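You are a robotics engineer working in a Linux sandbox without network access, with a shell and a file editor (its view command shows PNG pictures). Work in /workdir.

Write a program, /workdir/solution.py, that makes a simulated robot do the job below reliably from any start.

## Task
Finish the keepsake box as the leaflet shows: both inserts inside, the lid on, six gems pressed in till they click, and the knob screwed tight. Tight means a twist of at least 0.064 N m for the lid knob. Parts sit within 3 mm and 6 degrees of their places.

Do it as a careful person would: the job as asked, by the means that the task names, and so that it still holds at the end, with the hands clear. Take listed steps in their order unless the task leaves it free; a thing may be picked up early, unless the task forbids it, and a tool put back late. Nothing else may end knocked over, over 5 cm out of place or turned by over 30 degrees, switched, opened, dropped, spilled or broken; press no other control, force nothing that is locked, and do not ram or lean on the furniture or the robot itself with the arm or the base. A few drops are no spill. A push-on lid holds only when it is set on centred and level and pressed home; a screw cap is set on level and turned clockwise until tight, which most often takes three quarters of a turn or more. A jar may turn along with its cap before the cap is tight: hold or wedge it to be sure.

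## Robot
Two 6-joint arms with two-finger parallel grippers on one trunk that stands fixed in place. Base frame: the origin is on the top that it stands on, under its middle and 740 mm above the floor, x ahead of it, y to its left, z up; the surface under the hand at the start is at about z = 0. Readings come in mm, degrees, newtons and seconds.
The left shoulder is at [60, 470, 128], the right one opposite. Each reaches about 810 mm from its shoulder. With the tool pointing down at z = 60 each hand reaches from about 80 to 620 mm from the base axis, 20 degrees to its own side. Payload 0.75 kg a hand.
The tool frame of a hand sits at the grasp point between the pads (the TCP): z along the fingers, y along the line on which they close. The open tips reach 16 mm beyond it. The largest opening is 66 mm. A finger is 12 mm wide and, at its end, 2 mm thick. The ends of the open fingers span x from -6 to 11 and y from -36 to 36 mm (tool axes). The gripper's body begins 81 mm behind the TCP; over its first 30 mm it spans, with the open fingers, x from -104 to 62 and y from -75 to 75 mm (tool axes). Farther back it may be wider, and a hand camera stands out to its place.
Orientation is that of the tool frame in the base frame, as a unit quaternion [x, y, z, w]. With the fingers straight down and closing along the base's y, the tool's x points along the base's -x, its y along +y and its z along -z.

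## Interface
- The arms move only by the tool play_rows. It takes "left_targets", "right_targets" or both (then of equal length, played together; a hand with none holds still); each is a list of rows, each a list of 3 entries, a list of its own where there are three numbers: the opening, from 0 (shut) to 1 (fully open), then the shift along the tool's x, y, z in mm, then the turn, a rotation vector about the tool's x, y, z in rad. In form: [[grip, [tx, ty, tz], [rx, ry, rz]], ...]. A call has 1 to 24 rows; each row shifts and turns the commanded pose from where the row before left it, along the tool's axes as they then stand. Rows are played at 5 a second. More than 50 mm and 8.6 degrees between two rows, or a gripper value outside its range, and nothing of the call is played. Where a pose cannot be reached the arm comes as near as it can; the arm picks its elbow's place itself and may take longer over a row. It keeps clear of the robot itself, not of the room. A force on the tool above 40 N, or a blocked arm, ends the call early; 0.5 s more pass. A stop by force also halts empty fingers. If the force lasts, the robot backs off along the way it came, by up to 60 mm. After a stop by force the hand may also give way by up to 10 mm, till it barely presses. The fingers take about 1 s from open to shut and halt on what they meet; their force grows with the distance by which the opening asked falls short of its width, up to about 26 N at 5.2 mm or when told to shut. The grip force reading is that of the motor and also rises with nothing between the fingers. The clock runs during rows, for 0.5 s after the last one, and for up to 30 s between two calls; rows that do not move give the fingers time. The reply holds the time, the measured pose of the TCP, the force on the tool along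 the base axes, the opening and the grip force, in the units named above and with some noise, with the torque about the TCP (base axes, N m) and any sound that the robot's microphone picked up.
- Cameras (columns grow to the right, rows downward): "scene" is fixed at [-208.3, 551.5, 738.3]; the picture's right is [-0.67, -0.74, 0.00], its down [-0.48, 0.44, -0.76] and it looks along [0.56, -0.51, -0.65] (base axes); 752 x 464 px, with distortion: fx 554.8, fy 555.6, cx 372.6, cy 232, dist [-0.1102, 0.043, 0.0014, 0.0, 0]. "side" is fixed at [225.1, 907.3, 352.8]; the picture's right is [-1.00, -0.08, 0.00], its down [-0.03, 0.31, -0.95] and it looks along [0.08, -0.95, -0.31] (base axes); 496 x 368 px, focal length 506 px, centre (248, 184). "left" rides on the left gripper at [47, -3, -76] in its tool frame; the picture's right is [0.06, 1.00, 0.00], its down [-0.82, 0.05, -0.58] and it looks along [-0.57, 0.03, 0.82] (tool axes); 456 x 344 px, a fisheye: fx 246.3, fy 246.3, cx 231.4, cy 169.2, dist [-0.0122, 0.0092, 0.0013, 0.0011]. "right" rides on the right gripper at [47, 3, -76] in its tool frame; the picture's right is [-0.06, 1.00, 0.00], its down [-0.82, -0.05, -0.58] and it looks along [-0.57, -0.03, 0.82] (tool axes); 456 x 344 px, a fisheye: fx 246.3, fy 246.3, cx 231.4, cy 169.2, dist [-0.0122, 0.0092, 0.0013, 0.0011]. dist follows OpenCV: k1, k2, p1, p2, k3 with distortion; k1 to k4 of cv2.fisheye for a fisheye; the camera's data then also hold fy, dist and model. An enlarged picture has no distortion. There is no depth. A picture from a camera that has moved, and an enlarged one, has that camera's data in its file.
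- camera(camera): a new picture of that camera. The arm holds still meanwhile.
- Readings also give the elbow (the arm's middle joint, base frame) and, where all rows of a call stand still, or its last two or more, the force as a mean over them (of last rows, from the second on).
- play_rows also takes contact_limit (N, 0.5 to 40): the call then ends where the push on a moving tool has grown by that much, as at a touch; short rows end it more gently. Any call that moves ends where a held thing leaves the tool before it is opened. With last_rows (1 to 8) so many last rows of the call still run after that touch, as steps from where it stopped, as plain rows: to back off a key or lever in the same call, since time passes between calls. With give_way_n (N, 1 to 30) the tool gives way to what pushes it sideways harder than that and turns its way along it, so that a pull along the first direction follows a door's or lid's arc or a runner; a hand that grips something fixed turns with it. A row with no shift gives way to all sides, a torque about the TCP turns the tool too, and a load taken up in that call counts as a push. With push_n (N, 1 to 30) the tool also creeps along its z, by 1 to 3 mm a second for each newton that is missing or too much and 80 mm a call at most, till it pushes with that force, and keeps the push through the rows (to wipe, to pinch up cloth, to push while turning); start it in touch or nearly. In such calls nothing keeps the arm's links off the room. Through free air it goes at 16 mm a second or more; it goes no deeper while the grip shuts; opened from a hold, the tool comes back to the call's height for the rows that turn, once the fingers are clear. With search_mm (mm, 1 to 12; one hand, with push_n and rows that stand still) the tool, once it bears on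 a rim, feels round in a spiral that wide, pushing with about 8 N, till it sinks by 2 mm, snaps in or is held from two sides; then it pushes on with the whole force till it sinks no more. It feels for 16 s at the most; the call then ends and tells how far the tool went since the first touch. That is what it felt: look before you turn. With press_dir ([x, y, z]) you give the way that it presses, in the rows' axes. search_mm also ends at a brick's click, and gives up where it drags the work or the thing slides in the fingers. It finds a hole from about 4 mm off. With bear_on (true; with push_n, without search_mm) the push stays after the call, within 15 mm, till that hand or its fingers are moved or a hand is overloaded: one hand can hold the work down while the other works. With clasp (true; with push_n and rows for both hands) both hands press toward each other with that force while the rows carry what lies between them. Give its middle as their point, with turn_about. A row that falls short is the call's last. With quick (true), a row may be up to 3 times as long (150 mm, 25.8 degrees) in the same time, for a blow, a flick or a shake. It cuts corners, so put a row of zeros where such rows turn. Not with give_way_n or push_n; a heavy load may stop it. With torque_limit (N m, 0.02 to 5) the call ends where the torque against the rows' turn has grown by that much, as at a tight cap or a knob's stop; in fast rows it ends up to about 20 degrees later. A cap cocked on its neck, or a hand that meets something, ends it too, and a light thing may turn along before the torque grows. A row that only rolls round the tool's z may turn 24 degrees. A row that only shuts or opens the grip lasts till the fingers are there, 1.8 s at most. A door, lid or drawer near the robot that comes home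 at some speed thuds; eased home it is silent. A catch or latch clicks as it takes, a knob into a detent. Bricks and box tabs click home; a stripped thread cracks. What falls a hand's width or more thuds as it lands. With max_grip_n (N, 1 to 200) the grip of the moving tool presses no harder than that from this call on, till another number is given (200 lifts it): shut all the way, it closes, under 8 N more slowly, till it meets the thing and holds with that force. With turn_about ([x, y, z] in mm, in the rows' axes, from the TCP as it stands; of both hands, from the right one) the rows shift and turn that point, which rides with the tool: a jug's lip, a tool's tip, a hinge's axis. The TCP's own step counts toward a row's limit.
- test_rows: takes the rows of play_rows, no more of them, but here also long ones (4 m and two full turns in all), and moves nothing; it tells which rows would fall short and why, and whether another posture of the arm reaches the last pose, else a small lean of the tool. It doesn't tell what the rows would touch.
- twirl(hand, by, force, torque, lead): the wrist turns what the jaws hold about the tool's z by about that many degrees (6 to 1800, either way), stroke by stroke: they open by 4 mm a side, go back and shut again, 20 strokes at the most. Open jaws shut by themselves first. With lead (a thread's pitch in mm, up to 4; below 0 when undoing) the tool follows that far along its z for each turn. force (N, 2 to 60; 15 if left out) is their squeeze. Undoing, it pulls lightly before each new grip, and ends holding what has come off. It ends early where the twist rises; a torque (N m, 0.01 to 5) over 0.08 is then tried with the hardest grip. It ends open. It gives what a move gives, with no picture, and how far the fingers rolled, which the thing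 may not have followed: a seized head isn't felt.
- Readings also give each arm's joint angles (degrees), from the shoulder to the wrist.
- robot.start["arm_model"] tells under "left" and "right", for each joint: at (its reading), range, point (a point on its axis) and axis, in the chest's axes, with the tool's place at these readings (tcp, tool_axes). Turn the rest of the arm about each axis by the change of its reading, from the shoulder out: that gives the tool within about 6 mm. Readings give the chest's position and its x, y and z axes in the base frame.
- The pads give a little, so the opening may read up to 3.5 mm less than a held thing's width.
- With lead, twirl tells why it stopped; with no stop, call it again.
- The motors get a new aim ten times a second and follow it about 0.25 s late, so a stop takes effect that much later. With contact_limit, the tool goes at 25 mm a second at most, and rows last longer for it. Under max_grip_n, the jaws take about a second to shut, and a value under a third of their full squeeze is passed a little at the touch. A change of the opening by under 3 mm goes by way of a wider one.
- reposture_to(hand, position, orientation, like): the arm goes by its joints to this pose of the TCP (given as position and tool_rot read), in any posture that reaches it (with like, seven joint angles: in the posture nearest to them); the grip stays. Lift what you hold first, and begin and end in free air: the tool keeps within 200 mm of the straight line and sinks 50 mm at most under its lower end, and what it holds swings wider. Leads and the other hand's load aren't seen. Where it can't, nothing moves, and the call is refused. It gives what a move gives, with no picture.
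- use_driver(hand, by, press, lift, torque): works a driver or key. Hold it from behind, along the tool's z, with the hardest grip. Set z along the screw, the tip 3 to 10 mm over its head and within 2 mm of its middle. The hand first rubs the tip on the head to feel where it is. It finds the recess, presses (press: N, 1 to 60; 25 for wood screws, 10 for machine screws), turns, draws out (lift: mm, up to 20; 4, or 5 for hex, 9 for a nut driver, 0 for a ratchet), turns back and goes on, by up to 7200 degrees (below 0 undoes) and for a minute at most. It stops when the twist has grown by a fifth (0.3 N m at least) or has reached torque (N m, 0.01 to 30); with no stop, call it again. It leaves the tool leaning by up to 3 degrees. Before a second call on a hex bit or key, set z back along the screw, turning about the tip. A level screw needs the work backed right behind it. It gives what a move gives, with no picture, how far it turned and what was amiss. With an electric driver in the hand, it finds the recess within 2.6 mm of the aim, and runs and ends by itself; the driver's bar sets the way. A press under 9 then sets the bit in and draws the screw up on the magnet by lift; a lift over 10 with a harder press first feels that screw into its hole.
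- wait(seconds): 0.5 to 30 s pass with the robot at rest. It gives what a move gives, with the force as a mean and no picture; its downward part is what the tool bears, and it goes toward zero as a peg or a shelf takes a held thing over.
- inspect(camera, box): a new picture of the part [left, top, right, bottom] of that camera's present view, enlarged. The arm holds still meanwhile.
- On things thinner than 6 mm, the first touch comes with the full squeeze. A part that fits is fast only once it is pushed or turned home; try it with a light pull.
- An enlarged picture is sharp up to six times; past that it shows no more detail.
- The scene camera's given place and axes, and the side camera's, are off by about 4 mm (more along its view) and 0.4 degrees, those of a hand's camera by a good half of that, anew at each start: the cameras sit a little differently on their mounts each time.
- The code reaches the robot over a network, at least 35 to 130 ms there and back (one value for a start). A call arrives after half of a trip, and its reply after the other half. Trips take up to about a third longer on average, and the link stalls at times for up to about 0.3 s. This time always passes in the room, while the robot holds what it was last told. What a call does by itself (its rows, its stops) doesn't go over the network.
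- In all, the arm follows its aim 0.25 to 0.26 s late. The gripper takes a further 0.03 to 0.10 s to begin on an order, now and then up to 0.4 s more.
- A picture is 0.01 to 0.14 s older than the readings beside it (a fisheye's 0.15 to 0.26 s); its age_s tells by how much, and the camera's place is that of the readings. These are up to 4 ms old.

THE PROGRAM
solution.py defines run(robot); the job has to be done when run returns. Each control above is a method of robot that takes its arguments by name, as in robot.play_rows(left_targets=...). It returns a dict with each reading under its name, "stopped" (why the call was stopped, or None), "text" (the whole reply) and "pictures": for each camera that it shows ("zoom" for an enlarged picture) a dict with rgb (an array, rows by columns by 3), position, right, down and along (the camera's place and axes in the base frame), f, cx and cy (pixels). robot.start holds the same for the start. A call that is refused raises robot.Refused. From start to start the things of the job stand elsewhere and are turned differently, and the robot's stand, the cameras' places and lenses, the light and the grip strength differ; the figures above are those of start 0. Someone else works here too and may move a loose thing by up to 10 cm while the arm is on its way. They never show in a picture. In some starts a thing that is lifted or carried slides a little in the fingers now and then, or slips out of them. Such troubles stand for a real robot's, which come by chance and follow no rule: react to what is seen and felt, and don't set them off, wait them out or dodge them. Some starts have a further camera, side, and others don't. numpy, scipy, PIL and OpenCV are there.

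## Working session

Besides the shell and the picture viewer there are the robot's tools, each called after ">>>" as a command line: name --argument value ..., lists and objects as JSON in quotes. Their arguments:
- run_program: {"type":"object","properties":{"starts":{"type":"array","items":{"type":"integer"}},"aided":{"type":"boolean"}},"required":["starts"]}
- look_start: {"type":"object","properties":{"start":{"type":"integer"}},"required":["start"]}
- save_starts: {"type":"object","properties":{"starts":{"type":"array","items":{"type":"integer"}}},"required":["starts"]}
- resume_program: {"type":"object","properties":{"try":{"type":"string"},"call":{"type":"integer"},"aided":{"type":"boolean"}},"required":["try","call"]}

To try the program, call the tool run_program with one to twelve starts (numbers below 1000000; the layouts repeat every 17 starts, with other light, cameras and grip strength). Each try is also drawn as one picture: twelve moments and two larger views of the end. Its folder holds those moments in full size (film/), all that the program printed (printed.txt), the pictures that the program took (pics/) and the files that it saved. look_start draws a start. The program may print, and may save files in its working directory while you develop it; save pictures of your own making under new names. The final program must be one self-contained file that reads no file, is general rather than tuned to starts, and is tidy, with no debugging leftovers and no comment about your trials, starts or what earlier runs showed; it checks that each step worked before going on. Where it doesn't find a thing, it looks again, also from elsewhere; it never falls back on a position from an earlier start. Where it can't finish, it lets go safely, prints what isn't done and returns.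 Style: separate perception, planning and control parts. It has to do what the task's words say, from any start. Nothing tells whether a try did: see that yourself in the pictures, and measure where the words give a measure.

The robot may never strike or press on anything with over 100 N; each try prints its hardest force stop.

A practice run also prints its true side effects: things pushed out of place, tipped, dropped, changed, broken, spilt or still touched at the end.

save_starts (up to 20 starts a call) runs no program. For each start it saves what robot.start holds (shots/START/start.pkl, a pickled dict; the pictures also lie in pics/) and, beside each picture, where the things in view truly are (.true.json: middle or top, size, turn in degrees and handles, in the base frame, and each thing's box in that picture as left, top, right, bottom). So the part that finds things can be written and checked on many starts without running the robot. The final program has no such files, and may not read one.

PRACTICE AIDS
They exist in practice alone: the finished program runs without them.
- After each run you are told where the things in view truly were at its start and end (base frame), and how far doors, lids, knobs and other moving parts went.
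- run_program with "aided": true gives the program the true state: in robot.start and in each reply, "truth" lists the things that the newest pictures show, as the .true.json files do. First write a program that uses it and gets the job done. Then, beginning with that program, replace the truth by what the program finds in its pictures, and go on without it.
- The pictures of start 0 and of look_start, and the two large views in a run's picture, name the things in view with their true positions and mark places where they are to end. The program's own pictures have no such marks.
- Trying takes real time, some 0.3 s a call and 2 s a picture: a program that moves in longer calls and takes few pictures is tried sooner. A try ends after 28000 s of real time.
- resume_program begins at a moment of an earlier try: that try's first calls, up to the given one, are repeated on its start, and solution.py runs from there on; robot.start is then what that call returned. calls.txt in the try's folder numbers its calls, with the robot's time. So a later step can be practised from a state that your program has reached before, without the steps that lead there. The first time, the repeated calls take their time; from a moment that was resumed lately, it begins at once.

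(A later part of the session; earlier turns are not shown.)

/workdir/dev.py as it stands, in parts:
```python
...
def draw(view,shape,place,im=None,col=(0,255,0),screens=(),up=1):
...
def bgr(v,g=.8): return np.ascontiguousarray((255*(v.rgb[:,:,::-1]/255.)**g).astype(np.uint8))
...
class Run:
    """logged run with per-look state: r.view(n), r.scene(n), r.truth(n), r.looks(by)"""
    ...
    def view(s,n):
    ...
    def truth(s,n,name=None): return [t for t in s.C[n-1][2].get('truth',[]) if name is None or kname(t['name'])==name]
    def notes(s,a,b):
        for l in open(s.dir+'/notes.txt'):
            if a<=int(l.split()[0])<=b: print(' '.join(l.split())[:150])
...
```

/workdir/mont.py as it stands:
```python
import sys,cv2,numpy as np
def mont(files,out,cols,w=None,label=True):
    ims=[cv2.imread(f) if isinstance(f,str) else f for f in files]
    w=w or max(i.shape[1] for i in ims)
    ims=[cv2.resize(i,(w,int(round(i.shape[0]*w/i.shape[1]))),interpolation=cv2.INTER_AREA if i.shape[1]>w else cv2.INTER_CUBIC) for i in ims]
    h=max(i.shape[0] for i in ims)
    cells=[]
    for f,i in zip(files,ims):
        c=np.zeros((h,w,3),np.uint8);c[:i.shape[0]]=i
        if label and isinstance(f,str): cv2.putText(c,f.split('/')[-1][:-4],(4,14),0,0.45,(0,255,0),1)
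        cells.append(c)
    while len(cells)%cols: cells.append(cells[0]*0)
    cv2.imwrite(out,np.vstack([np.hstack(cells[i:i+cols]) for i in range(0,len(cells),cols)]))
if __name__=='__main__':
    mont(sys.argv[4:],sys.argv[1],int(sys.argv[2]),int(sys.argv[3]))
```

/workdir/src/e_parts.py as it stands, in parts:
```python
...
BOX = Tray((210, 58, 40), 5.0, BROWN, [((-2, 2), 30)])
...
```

>>> run_program --starts '[85,86,90,92,96,97,98,99,101,87]' --aided true

```text
start 85: the program ran to its end; ended at 1336 s after 568 calls; force stops 0; side effects: none; picture: runs/020_start85/film.png
truly, at the start (base frame, mm): ring insert middle [264.0, 269.0, 20.0], turned -128.0 degrees; earring insert middle [213.0, -136.0, 19.0], turned 92.0 degrees; keepsake box lid middle [393.0, 331.0, 20.0], turned 109.0 degrees; oval gem middle [527.0, -203.0, 6.0], turned -135.0 degrees; oval gem middle [295.0, -22.0, 14.0], turned 38.0 degrees; square gem middle [210.0, -290.0, 14.0], turned -93.0 degrees; square gem middle [474.0, -224.0, 14.0], turned -24.0 degrees; round gem middle [229.0, 3.0, 14.0], turned -153.0 degrees; round gem middle [330.0, -104.0, 14.0], turned -132.0 degrees; lid knob middle [334.0, -392.0, 14.0], turned -29.0 degrees; keepsake box middle [370.0, 37.0, 28.0], turned -90.0 degrees; yellow oval gem middle [320.0, -173.0, 14.0], turned -70.0 degrees; keepsake box project board middle [350.0, 37.0, 4.0], turned -90.0 degrees; red square gem middle [265.0, -228.0, 14.0], turned -70.0 degrees; keepsake box leaflet middle [600.0, 37.0, 133.0], turned -90.0 degrees; pink t-shirt middle [326.0, 577.0, 32.0], its own corners (two of the hem, then the upper outer ends) [[240.0, 562.0, 2.0], [318.0, 581.0, 1.0], [374.0, 478.0, 1.0], [269.0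, 650.0, 1.0]], the middle of its top edge [415.0, 549.0, 2.0], 20% lying open
truly, at the end (base frame, mm): ring insert middle [366.0, 88.0, 26.0], turned -91.0 degrees; earring insert middle [364.0, -14.0, 25.0], turned 89.0 degrees; keepsake box lid middle [365.0, 37.0, 54.0], turned 89.0 degrees; oval gem middle [364.0, 1.0, 64.0], turned 88.0 degrees; oval gem middle [366.0, 73.0, 64.0], turned 88.0 degrees; square gem middle [364.0, -25.0, 64.0], turned -91.0 degrees; square gem middle [367.0, 99.0, 64.0], turned 89.0 degrees; round gem middle [367.0, 124.0, 64.0], turned -172.0 degrees; round gem middle [363.0, -50.0, 64.0], turned -104.0 degrees; lid knob middle [365.0, 37.0, 71.0], turned -2.0 degrees; red square gem middle [265.0, -228.0, 14.0], turned -70.0 degrees; pink t-shirt middle [326.0, 577.0, 32.0], its own corners (two of the hem, then the upper outer ends) [[240.0, 562.0, 2.0], [318.0, 581.0, 1.0], [374.0, 478.0, 1.0], [269.0, 650.0, 1.0]], the middle of its top edge [415.0, 549.0, 2.0], 20% lying open; yellow oval gem middle [320.0, -173.0, 14.0], turned -70.0 degrees; keepsake box middle [366.0, 37.0, 28.0], turned -91.0 degrees; keepsake box project board middle [350.0, 37.0, 4.0], turned -90.0 degrees
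The keepsake box is finished.

start 86: the program ran to its end; ended at 1382 s after 581 calls; force stops 0; side effects: none; picture: runs/020_start86/film.png
truly, at the start (base frame, mm): ring insert middle [278.0, 351.0, 20.0], turned 105.0 degrees; earring insert middle [167.0, -109.0, 16.0], turned 33.0 degrees; keepsake box lid middle [499.0, 360.0, 20.0], turned -1.0 degrees; oval gem middle [435.0, 14.0, 14.0], turned -30.0 degrees; oval gem middle [465.0, -88.0, 14.0], turned -12.0 degrees; square gem middle [294.0, -3.0, 14.0], turned 54.0 degrees; square gem middle [348.0, -74.0, 14.0], turned 145.0 degrees; round gem middle [239.0, 81.0, 14.0], turned 105.0 degrees; round gem middle [484.0, -263.0, 14.0], turned 2.0 degrees; lid knob middle [227.0, -10.0, 22.0], turned -21.0 degrees; yellow oval gem middle [320.0, -123.0, 14.0], turned -70.0 degrees; keepsake box middle [370.0, 87.0, 28.0], turned -90.0 degrees; keepsake box project board middle [350.0, 87.0, 4.0], turned -90.0 degrees; red square gem middle [265.0, -178.0, 14.0], turned -70.0 degrees; keepsake box leaflet middle [600.0, 87.0, 133.0], turned -90.0 degrees
truly, at the end (base frame, mm): ring insert middle [369.0, 140.0, 26.0], turned 89.0 degrees; earring insert middle [369.0, 38.0, 25.0], turned -89.0 degrees; keepsake box lid middle [369.0, 89.0, 54.0], turned -90.0 degrees; oval gem middle [369.0, 125.0, 64.0], turned -90.0 degrees; oval gem middle [368.0, 53.0, 64.0], turned 89.0 degrees; square gem middle [369.0, 151.0, 64.0], turned 0.0 degrees; square gem middle [368.0, 27.0, 64.0], turned 89.0 degrees; round gem middle [369.0, 176.0, 64.0], turned 79.0 degrees; round gem middle [368.0, 2.0, 64.0], turned -118.0 degrees; lid knob middle [369.0, 89.0, 71.0], turned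 -9.0 degrees; red square gem middle [265.0, -178.0, 14.0], turned -70.0 degrees; pink t-shirt middle [326.0, 627.0, 32.0], its own corners (two of the hem, then the upper outer ends) [[240.0, 612.0, 2.0], [317.0, 631.0, 1.0], [374.0, 528.0, 1.0], [269.0, 700.0, 1.0]], the middle of its top edge [415.0, 599.0, 2.0], 20% lying open; yellow oval gem middle [320.0, -123.0, 14.0], turned -70.0 degrees; keepsake box middle [369.0, 88.0, 28.0], turned -90.0 degrees; keepsake box project board middle [350.0, 87.0, 4.0], turned -90.0 degrees
The keepsake box is finished.

start 90: the program ran to its end; ended at 1849 s after 752 calls; force stops 0; side effects: none; picture: runs/020_start90/film.png
truly, at the start (base frame, mm): ring insert middle [226.0, 63.0, 20.0], turned -74.0 degrees; earring insert middle [428.0, -386.0, 16.0], turned -2.0 degrees; keepsake box lid middle [433.0, 272.0, 20.0], turned 93.0 degrees; oval gem middle [275.0, -133.0, 14.0], turned -15.0 degrees; oval gem middle [243.0, -347.0, 14.0], turned -30.0 degrees; square gem middle [131.0, -57.0, 6.0], turned -3.0 degrees; square gem middle [432.0, 8.0, 14.0], turned 10.0 degrees; round gem middle [510.0, -293.0, 6.0], turned 135.0 degrees; round gem middle [556.0, -279.0, 6.0], turned 110.0 degrees; lid knob middle [417.0, -452.0, 14.0], turned -130.0 degrees; yellow oval gem middle [320.0, -223.0, 14.0], turned -70.0 degrees; red square gem middle [265.0, -278.0, 14.0], turned -70.0 degrees; keepsake box middle [370.0, -13.0, 28.0], turned -90.0 degrees; keepsake box project board middle [350.0, -13.0, 4.0], turned -90.0 degrees; keepsake box leaflet middle [602.0, 12.0, 133.0], turned -90.0 degrees
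truly, at the end (base frame, mm): ring insert middle [369.0, 37.0, 26.0], turned -91.0 degrees; earring insert middle [367.0, -66.0, 25.0], turned 89.0 degrees; keepsake box lid middle [367.0, -14.0, 54.0], turned -91.0 degrees; oval gem middle [368.0, 22.0, 64.0], turned 89.0 degrees; oval gem middle [367.0, -50.0, 64.0], turned -91.0 degrees; square gem middle [366.0, -76.0, 64.0], turned 0.0 degrees; square gem middle [368.0, 48.0, 64.0], turned -91.0 degrees; round gem middle [369.0, 73.0, 64.0], turned 79.0 degrees; lid knob middle [367.0, -14.0, 71.0], turned -76.0 degrees; red square gem middle [265.0, -278.0, 14.0], turned -70.0 degrees; pink t-shirt middle [326.0, 526.0, 32.0], its own corners (two of the hem, then the upper outer ends) [[241.0, 512.0, 2.0], [318.0, 530.0, 1.0], [374.0, 428.0, 1.0], [269.0, 600.0, 1.0]], the middle of its top edge [416.0, 499.0, 2.0], 20% lying open; yellow oval gem middle [320.0, -223.0, 14.0], turned -70.0 degrees
Fitting the left square gem: the square gem isn't where it was.
Fitting the left round gem: the round gem isn't where it was.
Fitting the right round gem: the round gem isn't where it was.
The keepsake box is finished.

start 92: the program ran to its end; ended at 1839 s after 789 calls; force stops 0; side effects: none; picture: runs/020_start92/film.png
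truly, at the start (base frame, mm): ring insert middle [206.0, 394.0, 20.0], turned 38.0 degrees; earring insert middle [188.0, -282.0, 18.0], turned -139.0 degrees; keepsake box lid middle [354.0, 370.0, 20.0], turned -77.0 degrees; oval gem middle [155.0, 43.0, 14.0], turned 65.0 degrees; oval gem middle [247.0, -22.0, 14.0], turned -111.0 degrees; square gem middle [171.0, -202.0, 14.0], turned -30.0 degrees; square gem middle [197.0, 167.0, 14.0], turned 166.0 degrees; round gem middle [444.0, -251.0, 14.0], turned -178.0 degrees; round gem middle [254.0, 55.0, 14.0], turned 19.0 degrees; lid knob middle [344.0, -151.0, 22.0], turned -166.0 degrees; pink t-shirt middle [276.0, 626.0, 32.0], its own corners (two of the hem, then the upper outer ends) [[191.0, 612.0, 2.0], [268.0, 630.0, 1.0], [324.0, 528.0, 1.0], [219.0, 700.0, 1.0]], the middle of its top edge [366.0, 599.0, 2.0], 20% lying open; red square gem middle [215.0, -178.0, 14.0], turned -70.0 degrees; keepsake box middle [320.0, 87.0, 28.0], turned -90.0 degrees; yellow oval gem middle [270.0, -123.0, 14.0], turned -70.0 degrees; keepsake box project board middle [300.0, 87.0, 4.0], turned -90.0 degrees
truly, at the end (base frame, mm): ring insert middle [323.0, 134.0, 26.0], turned -91.0 degrees; earring insert middle [323.0, 31.0, 25.0], turned 89.0 degrees; keepsake box lid middle [324.0, 98.0, 57.0], turned -91.0 degrees; oval gem middle [323.0, 62.0, 66.0], turned 89.0 degrees; oval gem middle [324.0, 134.0, 68.0], turned -91.0 degrees; square gem middle [322.0, 36.0, 65.0], turned -90.0 degrees; square gem middle [325.0, 160.0, 69.0], turned 179.0 degrees; round gem middle [322.0, 11.0, 64.0], turned -128.0 degrees; round gem middle [326.0, 185.0, 70.0], turned -47.0 degrees; lid knob middle [324.0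, 97.0, 75.0], turned 164.0 degrees; pink t-shirt middle [276.0, 626.0, 32.0], its own corners (two of the hem, then the upper outer ends) [[191.0, 612.0, 2.0], [268.0, 630.0, 1.0], [324.0, 528.0, 1.0], [219.0, 700.0, 1.0]], the middle of its top edge [366.0, 599.0, 2.0], 20% lying open; red square gem middle [215.0, -178.0, 14.0], turned -70.0 degrees; yellow oval gem middle [270.0, -123.0, 14.0], turned -70.0 degrees; keepsake box middle [323.0, 83.0, 28.0], turned -91.0 degrees; keepsake box project board middle [300.0, 87.0, 4.0], turned -90.0 degrees
Fitting the ring insert: the box isn't where it was.
Fitting the ring insert: the box isn't where it was.
Fitting the lid: the lid isn't in its seat.
Fitting the right square gem: the square gem isn't where it was.
Fitting the left round gem: the round gem isn't where it was.
Fitting the left round gem: the round gem isn't where it was.
The keepsake box is finished.

start 96: the program ran to its end; ended at 1530 s after 644 calls; force stops 0; side effects: none; picture: runs/020_start96/film.png
truly, at the start (base frame, mm): ring insert middle [278.0, 195.0, 20.0], turned -28.0 degrees; earring insert middle [289.0, -393.0, 19.0], turned 171.0 degrees; keepsake box lid middle [475.0, 248.0, 20.0], turned 177.0 degrees; oval gem middle [526.0, -394.0, 6.0], turned 155.0 degrees; oval gem middle [411.0, -211.0, 14.0], turned -35.0 degrees; square gem middle [219.0, -218.0, 14.0], turned -106.0 degrees; square gem middle [449.0, -45.0, 14.0], turned 26.0 degrees; round gem middle [332.0, -490.0, 6.0], turned -28.0 degrees; round gem middle [455.0, -208.0, 14.0], turned -33.0 degrees; lid knob middle [172.0, -231.0, 14.0], turned -162.0 degrees; yellow oval gem middle [320.0, -273.0, 14.0], turned -70.0 degrees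; keepsake box middle [370.0, -63.0, 28.0], turned -90.0 degrees; keepsake box project board middle [350.0, -63.0, 4.0], turned -90.0 degrees; red square gem middle [265.0, -328.0, 14.0], turned -70.0 degrees; keepsake box leaflet middle [608.0, -48.0, 133.0], turned -89.0 degrees; pink t-shirt middle [326.0, 477.0, 32.0], its own corners (two of the hem, then the upper outer ends) [[240.0, 462.0, 2.0], [318.0, 481.0, 1.0], [374.0, 378.0, 1.0], [269.0, 550.0, 1.0]], the middle of its top edge [415.0, 449.0, 2.0], 20% lying open
truly, at the end (base frame, mm): ring insert middle [365.0, -4.0, 26.0], turned -90.0 degrees; earring insert middle [365.0, -108.0, 25.0], turned -90.0 degrees; keepsake box lid middle [366.0, -56.0, 54.0], turned 90.0 degrees; oval gem middle [366.0, -92.0, 64.0], turned -92.0 degrees; oval gem middle [366.0, -20.0, 64.0], turned 90.0 degrees; square gem middle [366.0, -118.0, 64.0], turned -90.0 degrees; square gem middle [366.0, 6.0, 64.0], turned -180.0 degrees; round gem middle [366.0, -143.0, 64.0], turned 60.0 degrees; round gem middle [366.0, 31.0, 64.0], turned -74.0 degrees; lid knob middle [366.0, -56.0, 71.0], turned -163.0 degrees; pink t-shirt middle [326.0, 477.0, 32.0], its own corners (two of the hem, then the upper outer ends) [[240.0, 462.0, 2.0], [318.0, 481.0, 1.0], [374.0, 378.0, 1.0], [269.0, 550.0, 1.0]], the middle of its top edge [415.0, 449.0, 2.0], 20% lying open; red square gem middle [265.0, -328.0, 14.0], turned -70.0 degrees; yellow oval gem middle [320.0, -273.0, 14.0], turned -70.0 degrees; keepsake box project board middle [350.0, -63.0, 4.0], turned -90.0 degrees; keepsake box middle [366.0, -56.0, 28.0], turned -90.0 degrees
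Fitting the left square gem: the square gem isn't where it was.
The keepsake box is finished.

start 97: the program ran to its end; ended at 1752 s after 724 calls; force stops 0; side effects: none; picture: runs/020_start97/film.png
truly, at the start (base frame, mm): ring insert middle [167.0, 309.0, 20.0], turned 57.0 degrees; earring insert middle [230.0, -280.0, 18.0], turned -10.0 degrees; keepsake box lid middle [400.0, 263.0, 20.0], turned -87.0 degrees; oval gem middle [309.0, 249.0, 14.0], turned 93.0 degrees; oval gem middle [409.0, -84.0, 14.0], turned -84.0 degrees; square gem middle [271.0, -194.0, 14.0], turned 61.0 degrees; square gem middle [184.0, -102.0, 14.0], turned 21.0 degrees; round gem middle [316.0, -54.0, 14.0], turned 162.0 degrees; round gem middle [173.0, -201.0, 14.0], turned 38.0 degrees; lid knob middle [397.0, -133.0, 22.0], turned 111.0 degrees; yellow oval gem middle [270.0, -123.0, 14.0], turned -70.0 degrees; red square gem middle [215.0, -178.0, 14.0], turned -70.0 degrees; keepsake box middle [320.0, 87.0, 28.0], turned -90.0 degrees; keepsake box project board middle [300.0, 87.0, 4.0], turned -90.0 degrees; keepsake box leaflet middle [550.0, 87.0, 133.0], turned -90.0 degrees
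truly, at the end (base frame, mm): ring insert middle [319.0, 140.0, 26.0], turned 89.0 degrees; earring insert middle [317.0, 38.0, 25.0], turned -91.0 degrees; keepsake box lid middle [318.0, 89.0, 54.0], turned -91.0 degrees; oval gem middle [318.0, 125.0, 64.0], turned 90.0 degrees; oval gem middle [317.0, 53.0, 64.0], turned -92.0 degrees; square gem middle [317.0, 27.0, 64.0], turned -1.0 degrees; square gem middle [319.0, 151.0, 64.0], turned -90.0 degrees; round gem middle [319.0, 176.0, 64.0], turned -16.0 degrees; round gem middle [316.0, 2.0, 64.0], turned 69.0 degrees; lid knob middle [318.0, 89.0, 71.0], turned 71.0 degrees; pink t-shirt middle [276.0, 627.0, 32.0], its own corners (two of the hem, then the upper outer ends) [[190.0, 612.0, 2.0], [267.0, 631.0, 1.0], [324.0, 528.0, 1.0], [219.0, 700.0, 1.0]], the middle of its top edge [365.0, 599.0, 2.0], 20% lying open; red square gem middle [215.0, -178.0, 14.0], turned -70.0 degrees; yellow oval gem middle [270.0, -123.0, 14.0], turned -70.0 degrees; keepsake box middle [318.0, 89.0, 28.0], turned -91.0 degrees; keepsake box project board middle [300.0, 87.0, 4.0], turned -90.0 degrees
Fitting the left oval gem: the gem doesn't click.
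Fitting the left oval gem: the gem doesn't click.
Fitting the left round gem: the round gem isn't where it was.
The keepsake box is finished.

start 98: the program ran to its end; ended at 1771 s after 738 calls; force stops 0; side effects: none; picture: runs/020_start98/film.png
truly, at the start (base frame, mm): ring insert middle [198.0, 15.0, 20.0], turned -151.0 degrees; earring insert middle [198.0, -284.0, 18.0], turned 103.0 degrees; keepsake box lid middle [214.0, 230.0, 20.0], turned 80.0 degrees; oval gem middle [417.0, 185.0, 14.0], turned -43.0 degrees; oval gem middle [421.0, -128.0, 14.0], turned 116.0 degrees; square gem middle [369.0, -170.0, 14.0], turned 6.0 degrees; square gem middle [128.0, -184.0, 6.0], turned -21.0 degrees; round gem middle [206.0, -57.0, 14.0], turned 34.0 degrees; round gem middle [444.0, -162.0, 14.0], turned -84.0 degrees; lid knob middle [307.0, -331.0, 14.0], turned 107.0 degrees; keepsake box middle [320.0, 87.0, 28.0], turned -90.0 degrees; yellow oval gem middle [270.0, -123.0, 14.0], turned -70.0 degrees; keepsake box project board middle [300.0, 87.0, 4.0], turned -90.0 degrees; red square gem middle [215.0, -178.0, 14.0], turned -70.0 degrees; keepsake box leaflet middle [559.0, 95.0, 133.0], turned -91.0 degrees
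truly, at the end (base frame, mm): ring insert middle [316.0, 139.0, 26.0], turned -89.0 degrees; earring insert middle [316.0, 36.0, 25.0], turned -90.0 degrees; keepsake box lid middle [315.0, 88.0, 54.0], turned 90.0 degrees; oval gem middle [315.0, 124.0, 64.0], turned -90.0 degrees; oval gem middle [315.0, 52.0, 64.0], turned -89.0 degrees; square gem middle [315.0, 150.0, 64.0], turned 0.0 degrees; square gem middle [315.0, 26.0, 64.0], turned -90.0 degrees; round gem middle [315.0, 175.0, 64.0], turned -103.0 degrees; round gem middle [315.0, 1.0, 64.0], turned -49.0 degrees; lid knob middle [315.0, 88.0, 71.0], turned 123.0 degrees; pink t-shirt middle [276.0, 627.0, 32.0], its own corners (two of the hem, then the upper outer ends) [[190.0, 612.0, 2.0], [267.0, 631.0, 1.0], [324.0, 528.0, 1.0], [219.0, 700.0, 1.0]], the middle of its top edge [365.0, 599.0, 2.0], 20% lying open; red square gem middle [215.0, -178.0, 14.0], turned -70.0 degrees; yellow oval gem middle [270.0, -123.0, 14.0], turned -70.0 degrees; keepsake box middle [315.0, 88.0, 28.0], turned -90.0 degrees; keepsake box project board middle [300.0, 87.0, 4.0], turned -90.0 degrees
Fitting the right oval gem: the oval gem isn't where it was.
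The keepsake box is finished.

start 99: the program ran to its end; ended at 1957 s after 809 calls; force stops 0; side effects: none; picture: runs/020_start99/film.png
truly, at the start (base frame, mm): ring insert middle [246.0, 221.0, 20.0], turned -60.0 degrees; earring insert middle [286.0, 49.0, 19.0], turned 73.0 degrees; keepsake box lid middle [332.0, 353.0, 20.0], turned 176.0 degrees; oval gem middle [455.0, -72.0, 14.0], turned 64.0 degrees; oval gem middle [301.0, -261.0, 14.0], turned -79.0 degrees; square gem middle [189.0, -337.0, 6.0], turned -107.0 degrees; square gem middle [458.0, -116.0, 14.0], turned -133.0 degrees; round gem middle [174.0, -22.0, 6.0], turned 103.0 degrees; round gem middle [416.0, -382.0, 6.0], turned 117.0 degrees; lid knob middle [224.0, -217.0, 22.0], turned -86.0 degrees; yellow oval gem middle [320.0, -173.0, 14.0], turned -70.0 degrees; keepsake box middle [370.0, 37.0, 28.0], turned -90.0 degrees; red square gem middle [265.0, -228.0, 14.0], turned -70.0 degrees; keepsake box project board middle [350.0, 37.0, 4.0], turned -90.0 degrees; keepsake box leaflet middle [600.0, 37.0, 133.0], turned -90.0 degrees
truly, at the end (base frame, mm): ring insert middle [367.0, 93.0, 26.0], turned -90.0 degrees; earring insert middle [366.0, -10.0, 25.0], turned 90.0 degrees; keepsake box lid middle [366.0, 42.0, 54.0], turned 90.0 degrees; oval gem middle [366.0, 78.0, 64.0], turned 89.0 degrees; oval gem middle [366.0, 6.0, 64.0], turned 87.0 degrees; square gem middle [366.0, -20.0, 64.0], turned -1.0 degrees; square gem middle [366.0, 104.0, 64.0], turned 179.0 degrees; round gem middle [366.0, 129.0, 64.0], turned 133.0 degrees; round gem middle [366.0, -45.0, 64.0], turned -169.0 degrees; lid knob middle [366.0, 42.0, 71.0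], turned -51.0 degrees; red square gem middle [265.0, -228.0, 14.0], turned -70.0 degrees; pink t-shirt middle [326.0, 576.0, 32.0], its own corners (two of the hem, then the upper outer ends) [[241.0, 562.0, 2.0], [318.0, 580.0, 1.0], [374.0, 478.0, 1.0], [269.0, 650.0, 1.0]], the middle of its top edge [416.0, 549.0, 2.0], 20% lying open; yellow oval gem middle [320.0, -173.0, 14.0], turned -70.0 degrees; keepsake box middle [367.0, 42.0, 28.0], turned -90.0 degrees; keepsake box project board middle [350.0, 37.0, 4.0], turned -90.0 degrees
Fitting the ring insert: the ring insert isn't where it was.
Fitting the right oval gem: the oval gem isn't in its seat.
Fitting the right square gem: the square gem slipped out of the fingers.
The keepsake box is finished.

start 101: the program ran to its end; ended at 2314 s after 959 calls; force stops 0; side effects: none; picture: runs/020_start101/film.png
truly, at the start (base frame, mm): ring insert middle [167.0, 255.0, 20.0], turned -97.0 degrees; earring insert middle [356.0, -94.0, 19.0], turned -173.0 degrees; keepsake box lid middle [233.0, 397.0, 20.0], turned -153.0 degrees; oval gem middle [265.0, 97.0, 14.0], turned 17.0 degrees; oval gem middle [457.0, -202.0, 11.0], turned -123.0 degrees; square gem middle [428.0, 1.0, 14.0], turned 113.0 degrees; square gem middle [162.0, -16.0, 14.0], turned -39.0 degrees; round gem middle [392.0, -335.0, 6.0], turned -48.0 degrees; round gem middle [367.0, -291.0, 6.0], turned 180.0 degrees; lid knob middle [488.0, -153.0, 14.0], turned 173.0 degrees; keepsake box middle [320.0, 87.0, 28.0], turned -90.0 degrees; keepsake box project board middle [300.0, 87.0, 4.0], turned -90.0 degrees; yellow oval gem middle [270.0, -123.0, 14.0], turned -70.0 degrees; red square gem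 middle [215.0, -178.0, 14.0], turned -70.0 degrees; keepsake box leaflet middle [552.0, 109.0, 133.0], turned -90.0 degrees
truly, at the end (base frame, mm): ring insert middle [317.0, 138.0, 26.0], turned -93.0 degrees; earring insert middle [314.0, 35.0, 25.0], turned -92.0 degrees; keepsake box lid middle [315.0, 87.0, 54.0], turned 88.0 degrees; oval gem middle [316.0, 123.0, 64.0], turned 88.0 degrees; oval gem middle [234.0, -36.0, 16.0], turned -135.0 degrees; square gem middle [317.0, 149.0, 64.0], turned -2.0 degrees; square gem middle [313.0, 25.0, 64.0], turned -92.0 degrees; round gem middle [312.0, 0.0, 64.0], turned -11.0 degrees; round gem middle [317.0, 174.0, 64.0], turned 133.0 degrees; lid knob middle [315.0, 87.0, 71.0], turned -178.0 degrees; pink t-shirt middle [276.0, 627.0, 32.0], its own corners (two of the hem, then the upper outer ends) [[190.0, 612.0, 2.0], [267.0, 631.0, 1.0], [324.0, 528.0, 1.0], [219.0, 700.0, 1.0]], the middle of its top edge [365.0, 599.0, 2.0], 20% lying open; red square gem middle [216.0, -178.0, 14.0], turned -70.0 degrees; yellow oval gem middle [270.0, -123.0, 14.0], turned -70.0 degrees; keepsake box middle [315.0, 87.0, 28.0], turned -92.0 degrees; keepsake box project board middle [300.0, 87.0, 4.0], turned -90.0 degrees
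Fitting the lid: the lid isn't in its seat.
Fitting the right oval gem: the oval gem slipped out of the fingers.
Fitting the right oval gem: a pose is out of reach.
Fitting the right oval gem: a pose is out of reach.
Fitting the right oval gem: a pose is out of reach.
Fitting the right oval gem: a pose is out of reach.
Not done: the right oval gem.

start 87: the program ran to its end; ended at 2664 s after 1076 calls; force stops 0; side effects: none; picture: runs/020_start87/film.png
truly, at the start (base frame, mm): ring insert middle [224.0, 361.0, 20.0], turned 116.0 degrees; earring insert middle [186.0, -42.0, 19.0], turned 149.0 degrees; keepsake box lid middle [356.0, 384.0, 20.0], turned -74.0 degrees; oval gem middle [207.0, 269.0, 14.0], turned -180.0 degrees; oval gem middle [281.0, -292.0, 6.0], turned -41.0 degrees; square gem middle [96.0, -134.0, 6.0], turned 106.0 degrees; square gem middle [431.0, -258.0, 14.0], turned 49.0 degrees; round gem middle [421.0, 181.0, 14.0], turned 112.0 degrees; round gem middle [460.0, -185.0, 6.0], turned -171.0 degrees; lid knob middle [111.0, 87.0, 14.0], turned 93.0 degrees; keepsake box middle [320.0, 87.0, 28.0], turned -90.0 degrees; keepsake box project board middle [300.0, 87.0, 4.0], turned -90.0 degrees; yellow oval gem middle [270.0, -123.0, 14.0], turned -70.0 degrees; keepsake box leaflet middle [555.0, 90.0, 133.0], turned -91.0 degrees; red square gem middle [215.0, -178.0, 14.0], turned -70.0 degrees
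truly, at the end (base frame, mm): ring insert middle [318.0, 141.0, 26.0], turned 89.0 degrees; earring insert middle [315.0, 38.0, 25.0], turned -92.0 degrees; keepsake box lid middle [316.0, 90.0, 54.0], turned -91.0 degrees; oval gem middle [317.0, 126.0, 64.0], turned -91.0 degrees; oval gem middle [315.0, 54.0, 64.0], turned 91.0 degrees; square gem middle [315.0, 28.0, 64.0], turned -1.0 degrees; square gem middle [431.0, -258.0, 14.0], turned 49.0 degrees; round gem middle [318.0, 177.0, 64.0], turned 92.0 degrees; round gem middle [403.0, -120.0, 14.0], turned 100.0 degrees; lid knob middle [316.0, 90.0, 71.0], turned 123.0 degrees; pink t-shirt middle [276.0, 626.0, 32.0], its own corners (two of the hem, then the upper outer ends) [[191.0, 612.0, 2.0], [268.0, 630.0, 1.0], [324.0, 528.0, 1.0], [219.0, 700.0, 1.0]], the middle of its top edge [366.0, 599.0, 2.0], 20% lying open; red square gem middle [215.0, -178.0, 14.0], turned -70.0 degrees; yellow oval gem middle [270.0, -123.0, 14.0], turned -70.0 degrees; keepsake box middle [317.0, 89.0, 28.0], turned -91.0 degrees; keepsake box project board middle [300.0, 87.0, 4.0], turned -90.0 degrees
Fitting the left oval gem: the oval gem isn't where it was.
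Fitting the left square gem: the square gem isn't where it was.
Fitting the left square gem: the square gem isn't where it was.
Fitting the left square gem: the square gem isn't where it was.
Fitting the left square gem: the square gem isn't where it was.
Fitting the left square gem: the square gem isn't where it was.
Fitting the right square gem: the square gem isn't where it was.
Fitting the right square gem: the square gem isn't where it was.
Fitting the right square gem: the square gem isn't where it was.
Fitting the left round gem: the round gem isn't where it was.
Fitting the left round gem: the round gem isn't where it was.
Fitting the right round gem: the round gem isn't where it was.
Fitting the right round gem: the round gem isn't where it was.
Fitting the right round gem: the round gem isn't where it was.
Fitting the right round gem: the round gem isn't where it was.
Fitting the right round gem: the round gem isn't where it was.
Not done: the left square gem, the right round gem.
```

```bash
cd /workdir && cp -r src src_v20 && grep "SETBACK\|SEATED\|REPLY.*reach" runs/020_start92/notes.txt | cut -c1-150 | head -30; python3 - <<'E'
from dev import *
r=Run('020_start92')
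n=[int(l.split()[0]) for l in open(r.dir+'/notes.txt') if 'PLAN the lid' in l][0]
r.notes(n,n+95)
E
```

```text
40 SETBACK the ring insert the box isn't where it was
79 SEATED? the ring insert False [205.0, 392.0, 20.0] 0 39.00
95 SETBACK the ring insert the box isn't where it was
131 SEATED? the ring insert False [206.0, 391.0, 20.0] 0 38.00
169 SEATED? the ring insert True [320.0, 141.0, 26.0] 0 -90.00
213 SEATED? the earring insert True [322.0, 29.0, 25.0] 0 89.00
247 SEATED? the lid False [326.0, 90.0, 57.0] 2 -91.00
247 SETBACK the lid the lid isn't in its seat
274 SEATED? the lid True [326.0, 90.0, 57.0] 2 -91.00
313 SEATED? the left oval gem True [326.0, 129.0, 69.0] 2 -91.00
358 SEATED? the right oval gem True [324.0, 58.0, 67.0] 2 89.00
401 SETBACK the right square gem the square gem isn't where it was
432 SEATED? the right square gem False [325.0, 157.0, 69.0] 2 180.00
494 SETBACK the left round gem the round gem isn't where it was
522 SEATED? the left round gem False [254.0, 55.0, 14.0] 0 20.00
532 SETBACK the left round gem the round gem isn't where it was
560 SEATED? the left round gem False [254.0, 55.0, 14.0] 0 20.00
592 SEATED? the left round gem True [325.0, 182.0, 71.0] 2 -46.00
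635 SEATED? the right round gem True [324.0, 8.0, 65.0] 2 -127.00
709 SEATED? the knob True [323.0, 96.0, 77.0] 2 11.00
215 examine lid left [0.89] [1.15]
215 lies [355.99 367.45 15.65] 1.15 101.98
215 PLAN the lid left 180 0 True 0.38 [324.66 92.58 41.9 ] 0.52
217 fit lid 0.95 0.93 630 [ 1.99 -0.98 0.67 -0.22 0.53 -0.14]
219 poised 2 0.95 [0.25 0.1 0.04]
220 fit lid 0.90 0.85 1280 [ 0.17 -0.19 0.02 -0.06 -0.23 -0.06]
220 poised 0 1.04 [0.31 0.33 0.1 ]
222 lowered [ 1.49 0.31 -0.65 0.23 0.19 0.17]
223 gripped 57.40 58.00
225 fit lid 0.93 0.91 635 [ 1.8 -0.25 0.36 -0.2 -0.13 0.07]
225 hold [-0.7 0.23 -1.07 -0.24 -0.48 0.11] 57.20
227 fit lid 0.94 0.92 604 [ 0.05 0.03 0.04 -0.01 -0.19 0.01]
227 hold [-0.67 0.27 -1.11 -0.42 -0.49 0.1 ] 57.20
227 fit box 0.64 0.29 169 [-1.68 -6.04 1.32 -0.01 0.08 -0.65]
230 poised 2 1.89 [0.36 0.05 0.09]
231 fit lid 0.94 0.92 621 [-0.01 -0.01 -0.04 0.02 0.12 -0.02]
231 hold [-0.68 0.26 -1.07 -0.3 -0.47 0.12] 57.20
231 fit box 0.65 0.29 169 [-0.02 -0.1 -0.02 -0. 0.07 -0.01]
233 poised 2 0.86 [-0.24 0.08 -0.06]
236 entry [ 0.21 -1.54 0.52 -0.37 -0.21 -0.11]
237 down [ 0.01 -0.84 4.28 0.12 0.11 -0.11]
238 sunk [ 5.47 -0.24 -0.27 0.36 0.17 -0.11]
239 pressed 10 [328.55 83.61 66.91]
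240 pressed 20 [328.65 83.32 64.89]
247 tie [0.88 0.92] [6.17 1.27 2.88] [6.91 0.54 2. ]
247 seated lid 0.30 175 [-1.24 0.05 -1.21 -0.2 -0.03 0.46] 2.76
247 SEATED? the lid False [326.0, 90.0, 57.0] 2 -91.00
247 SETBACK the lid the lid isn't in its seat
269 found lid 0.44 [328. 90. 36.]
269 found square gem 0.96 [ 172. -200. 4.]
269 found oval gem 0.92 [250. -20. 4.]
269 found square gem 0.91 [202. 168. 4.]
269 found oval gem 0.89 [160. 46. 4.]
269 found spare red gem 0.85 [ 216. -176. 4.]
269 found knob 0.85 [ 346. -150. 4.]
269 found round gem 0.82 [ 444. -252. 4.]
269 found round gem 0.76 [256. 56. 4.]
269 found spare yellow gem 0.46 [ 270. -120. 4.]
274 tie [0.87 0.92] [ 0.72 -0.8 2.68] [ 1.18 -2.51 1.87]
274 seated lid 0.31 161 [-1.23 0.05 -1.17 -0.18 -0.03 0.43] 2.59
274 SEATED? the lid True [326.0, 90.0, 57.0] 2 -91.00
276 examine oval gem left [0.9 0.91 0.29] [ 0.13 179.92 87.5 ]
282 side right [1.85 1.5 0.64]
282 lies [250.12 -24. 14.42] 0.13 157.72
282 PLAN the left oval gem left 180 0 True 0.26 [330.33 124.18 60.91] 2.59
288 fit oval gem 0.79 0.54 164 [-0.13 0.22 0. 0.12 0.09 0.11]
290 poised 2 0.75 [ 0.08 -0.11 0.33]
291 fit oval gem 0.43 0.38 397 [-0.27 -0.82 0. 0.16 -0.01 -0.03]
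291 poised 0 0.59 [-0.08 -0.1 0.36]
293 lowered [ 0.14 -0.48 -0.21 -0.41 -0.15 0.3 ]
294 gripped 14.40 16.00
296 fit oval gem 0.65 0.52 124 [ 2.04 -0.96 -0.06 0.04 -0.66 -1.46]
296 hold [-1.84 0.4 -0.23 -0.65 -0.35 1.74] 14.40
298 fit oval gem 0.74 0.53 56 [-0.2 0.22 -0. -0. 1.61 -0.51]
298 hold [-1.64 0.62 -0.22 -0.61 1.27 2.22] 14.30
298 fit lid 0.83 0.80 366 [-0.51 -1.32 4.97 0.64 -0.1 -0.32]
299 poised 1 0.37 [-0.85 0.4 0.1 ]
300 fit oval gem 0.84 0.71 51 [-0.34 -0.09 -0.01 0.06 1.52 -0.54]
300 hold [-1.3 0.53 -0.22 -0.64 2.81 2.7 ] 14.30
300 fit lid 0.83 0.74 363 [ 0.19 -0.58 -0.65 0.39 -0.24 -0.03]
301 poised 1 0.54 [ 0.19 0.11 -0.13]
303 entry [ 0.84 0.32 0.45 0.07 -0.17 -0.16]
307 down [ 0.6 0.27 -1.06 0.65 0.17 -0.13]
```

```bash
cd /workdir && rm -f v/a.png; python3 - <<'E'
from dev import *
r=Run('020_start92')
for n in r.S:
    if 25<n<42 or 85<n<97 or 140<n<275 and r.S[n]['by']!='survey':
        b=r.truth(n,'box');l=r.truth(n,'lid')
        print(n,r.S[n]['by'],r.S[n]['side'][0],r.S[n]['work'] and r.S[n]['work'][1][:3,3],[(t['centre'],t['yaw']) for t in b],[(t['centre'],t['tilt']) for t in l if n>220])
r.notes(20,40)
ims=[]
for n in (40,95,227,231,246,247):
    n=max(k for k in r.S if k<=n);v=r.view(n);m=min(k for k in r.S if k>n)
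    im=draw(v,BOX,r.S[m if n!=40 else n]['work'][1],bgr(v));cv2.putText(im,str(n),(4,20),0,.7,(0,255,0),2);ims.append(im)
mont(ims,'v/a.png',3,460)
E
```

```text
27 examine l [322.58  87.66   8.  ] [([320.0, 87.0, 28.0], -90.0)] []
29 pick l [322.58  87.66   8.  ] [([320.0, 87.0, 28.0], -90.0)] []
31 pick l [322.58  87.66   8.  ] [([320.0, 87.0, 28.0], -90.0)] []
37 pick l [322.58  87.66   8.  ] [([320.0, 87.0, 28.0], -90.0)] []
40 see_work l [322.58  87.66   8.  ] [([320.0, 87.0, 28.0], -90.0)] []
86 pick l [323.74  85.58   5.64] [([320.0, 87.0, 28.0], -90.0)] []
92 pick l [323.74  85.58   5.64] [([320.0, 87.0, 28.0], -90.0)] []
95 see_work l [323.74  85.58   8.  ] [([320.0, 87.0, 28.0], -90.0)] []
142 pick l [323.76  85.51   5.9 ] [([320.0, 87.0, 28.0], -90.0)] []
145 see_work l [323.76  85.51   8.  ] [([320.0, 87.0, 28.0], -90.0)] []
149 see_work l [324.14  83.4    5.75] [([320.0, 87.0, 28.0], -90.0)] []
166 sits l [323.92  82.97   8.  ] [([320.0, 89.0, 28.0], -90.0)] []
169 sits l [323.92  82.97   8.  ] [([320.0, 89.0, 28.0], -90.0)] []
173 examine r [323.99  84.14   4.54] [([320.0, 89.0, 28.0], -90.0)] []
175 pick r [323.99  84.14   4.54] [([320.0, 89.0, 28.0], -90.0)] []
178 pick r [323.99  84.14   4.54] [([320.0, 89.0, 28.0], -90.0)] []
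183 pick r [323.99  84.14   4.54] [([320.0, 89.0, 28.0], -90.0)] []
186 see_work r [323.99  84.14   8.  ] [([320.0, 89.0, 28.0], -90.0)] []
189 see_work r [323.44  88.83   7.33] [([322.0, 89.0, 28.0], -90.0)] []
211 sits l [323.61  88.68   8.  ] [([322.0, 81.0, 28.0], -91.0)] []
213 sits l [323.61  88.68   8.  ] [([322.0, 81.0, 28.0], -91.0)] []
215 examine l [324.68  92.89   7.9 ] [([322.0, 81.0, 28.0], -91.0)] []
217 pick l [324.68  92.89   7.9 ] [([322.0, 81.0, 28.0], -91.0)] []
220 pick l [324.68  92.89   7.9 ] [([322.0, 81.0, 28.0], -91.0)] []
225 pick l [324.68  92.89   7.9 ] [([322.0, 81.0, 28.0], -91.0)] [([350.0, 372.0, 54.0], 2)]
227 see_work l [324.68  92.89   8.  ] [([322.0, 81.0, 28.0], -91.0)] [([277.0, 170.0, 87.0], 2)]
231 see_work l [323.    86.85   9.32] [([322.0, 81.0, 28.0], -91.0)] [([321.0, 91.0, 76.0], 2)]
245 sits l [322.98  86.74   8.  ] [([325.0, 80.0, 28.0], -91.0)] [([326.0, 90.0, 57.0], 2)]
247 sits l [322.98  86.74   8.  ] [([325.0, 80.0, 28.0], -91.0)] [([326.0, 90.0, 57.0], 2)]
272 sits l [328.39  89.46   8.  ] [([325.0, 80.0, 28.0], -91.0)] [([326.0, 90.0, 57.0], 2)]
274 sits l [328.39  89.46   8.  ] [([325.0, 80.0, 28.0], -91.0)] [([326.0, 90.0, 57.0], 2)]
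24 work 0.80 0.56 [324.66 92.17 7.71] 89.59
24 found ring insert 0.89 [214. 398. 4.]
24 found earring insert 0.82 [ 188. -282. 4.]
24 found lid 0.49 [360. 374. 4.]
24 found square gem 0.89 [ 172. -200. 4.]
24 found oval gem 0.88 [250. -20. 4.]
24 found square gem 0.88 [200. 170. 4.]
24 found oval gem 0.88 [158. 46. 4.]
24 found knob 0.87 [ 346. -150. 4.]
24 found spare red gem 0.83 [ 216. -176. 4.]
24 found round gem 0.80 [256. 56. 4.]
24 found round gem 0.78 [ 444. -252. 4.]
24 found spare yellow gem 0.51 [ 270. -120. 4.]
27 examine ring insert left [0.78] [0.21]
27 lies [210.26 393.05 21.32] 0.21 37.22
27 PLAN the ring insert left 0 24 True 2.93 [322.99 138.66 13. ] 0.00
29 fit ring insert 0.67 0.57 192 [-1.29 -0.67 0.22 0.19 0.22 -0.18]
30 poised 1 1.40 [-0.15 -0.15 0.09]
31 fit ring insert 0.65 0.55 386 [ 0.1 -0.23 0.01 0.04 0.49 0.03]
32 poised 1 0.22 [-0.11 0.17 0.08]
34 lowered [-0.17 -0.39 0.25 -0.09 0.19 0.2 ]
35 gripped 44.80 46.00
37 fit ring insert 0.63 0.51 184 [-0.18 0.14 0.29 0.83 -1.07 -0.17]
37 hold [-0.37 0.44 -0.17 -0.12 -1.56 0.32] 44.80
40 fit ring insert 0.79 0.73 183 [ 0.17 -0.33 -0.28 1.23 -0.34 0.37]
40 hold [-0.79 0.6 -0.06 -0.27 -0.33 -0.15] 44.80
40 fit box 0.64 0.00 117 [ 1.43 0.04 -2.49 0.17 0.08 -0.21]
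40 SETBACK the ring insert the box isn't where it was
```

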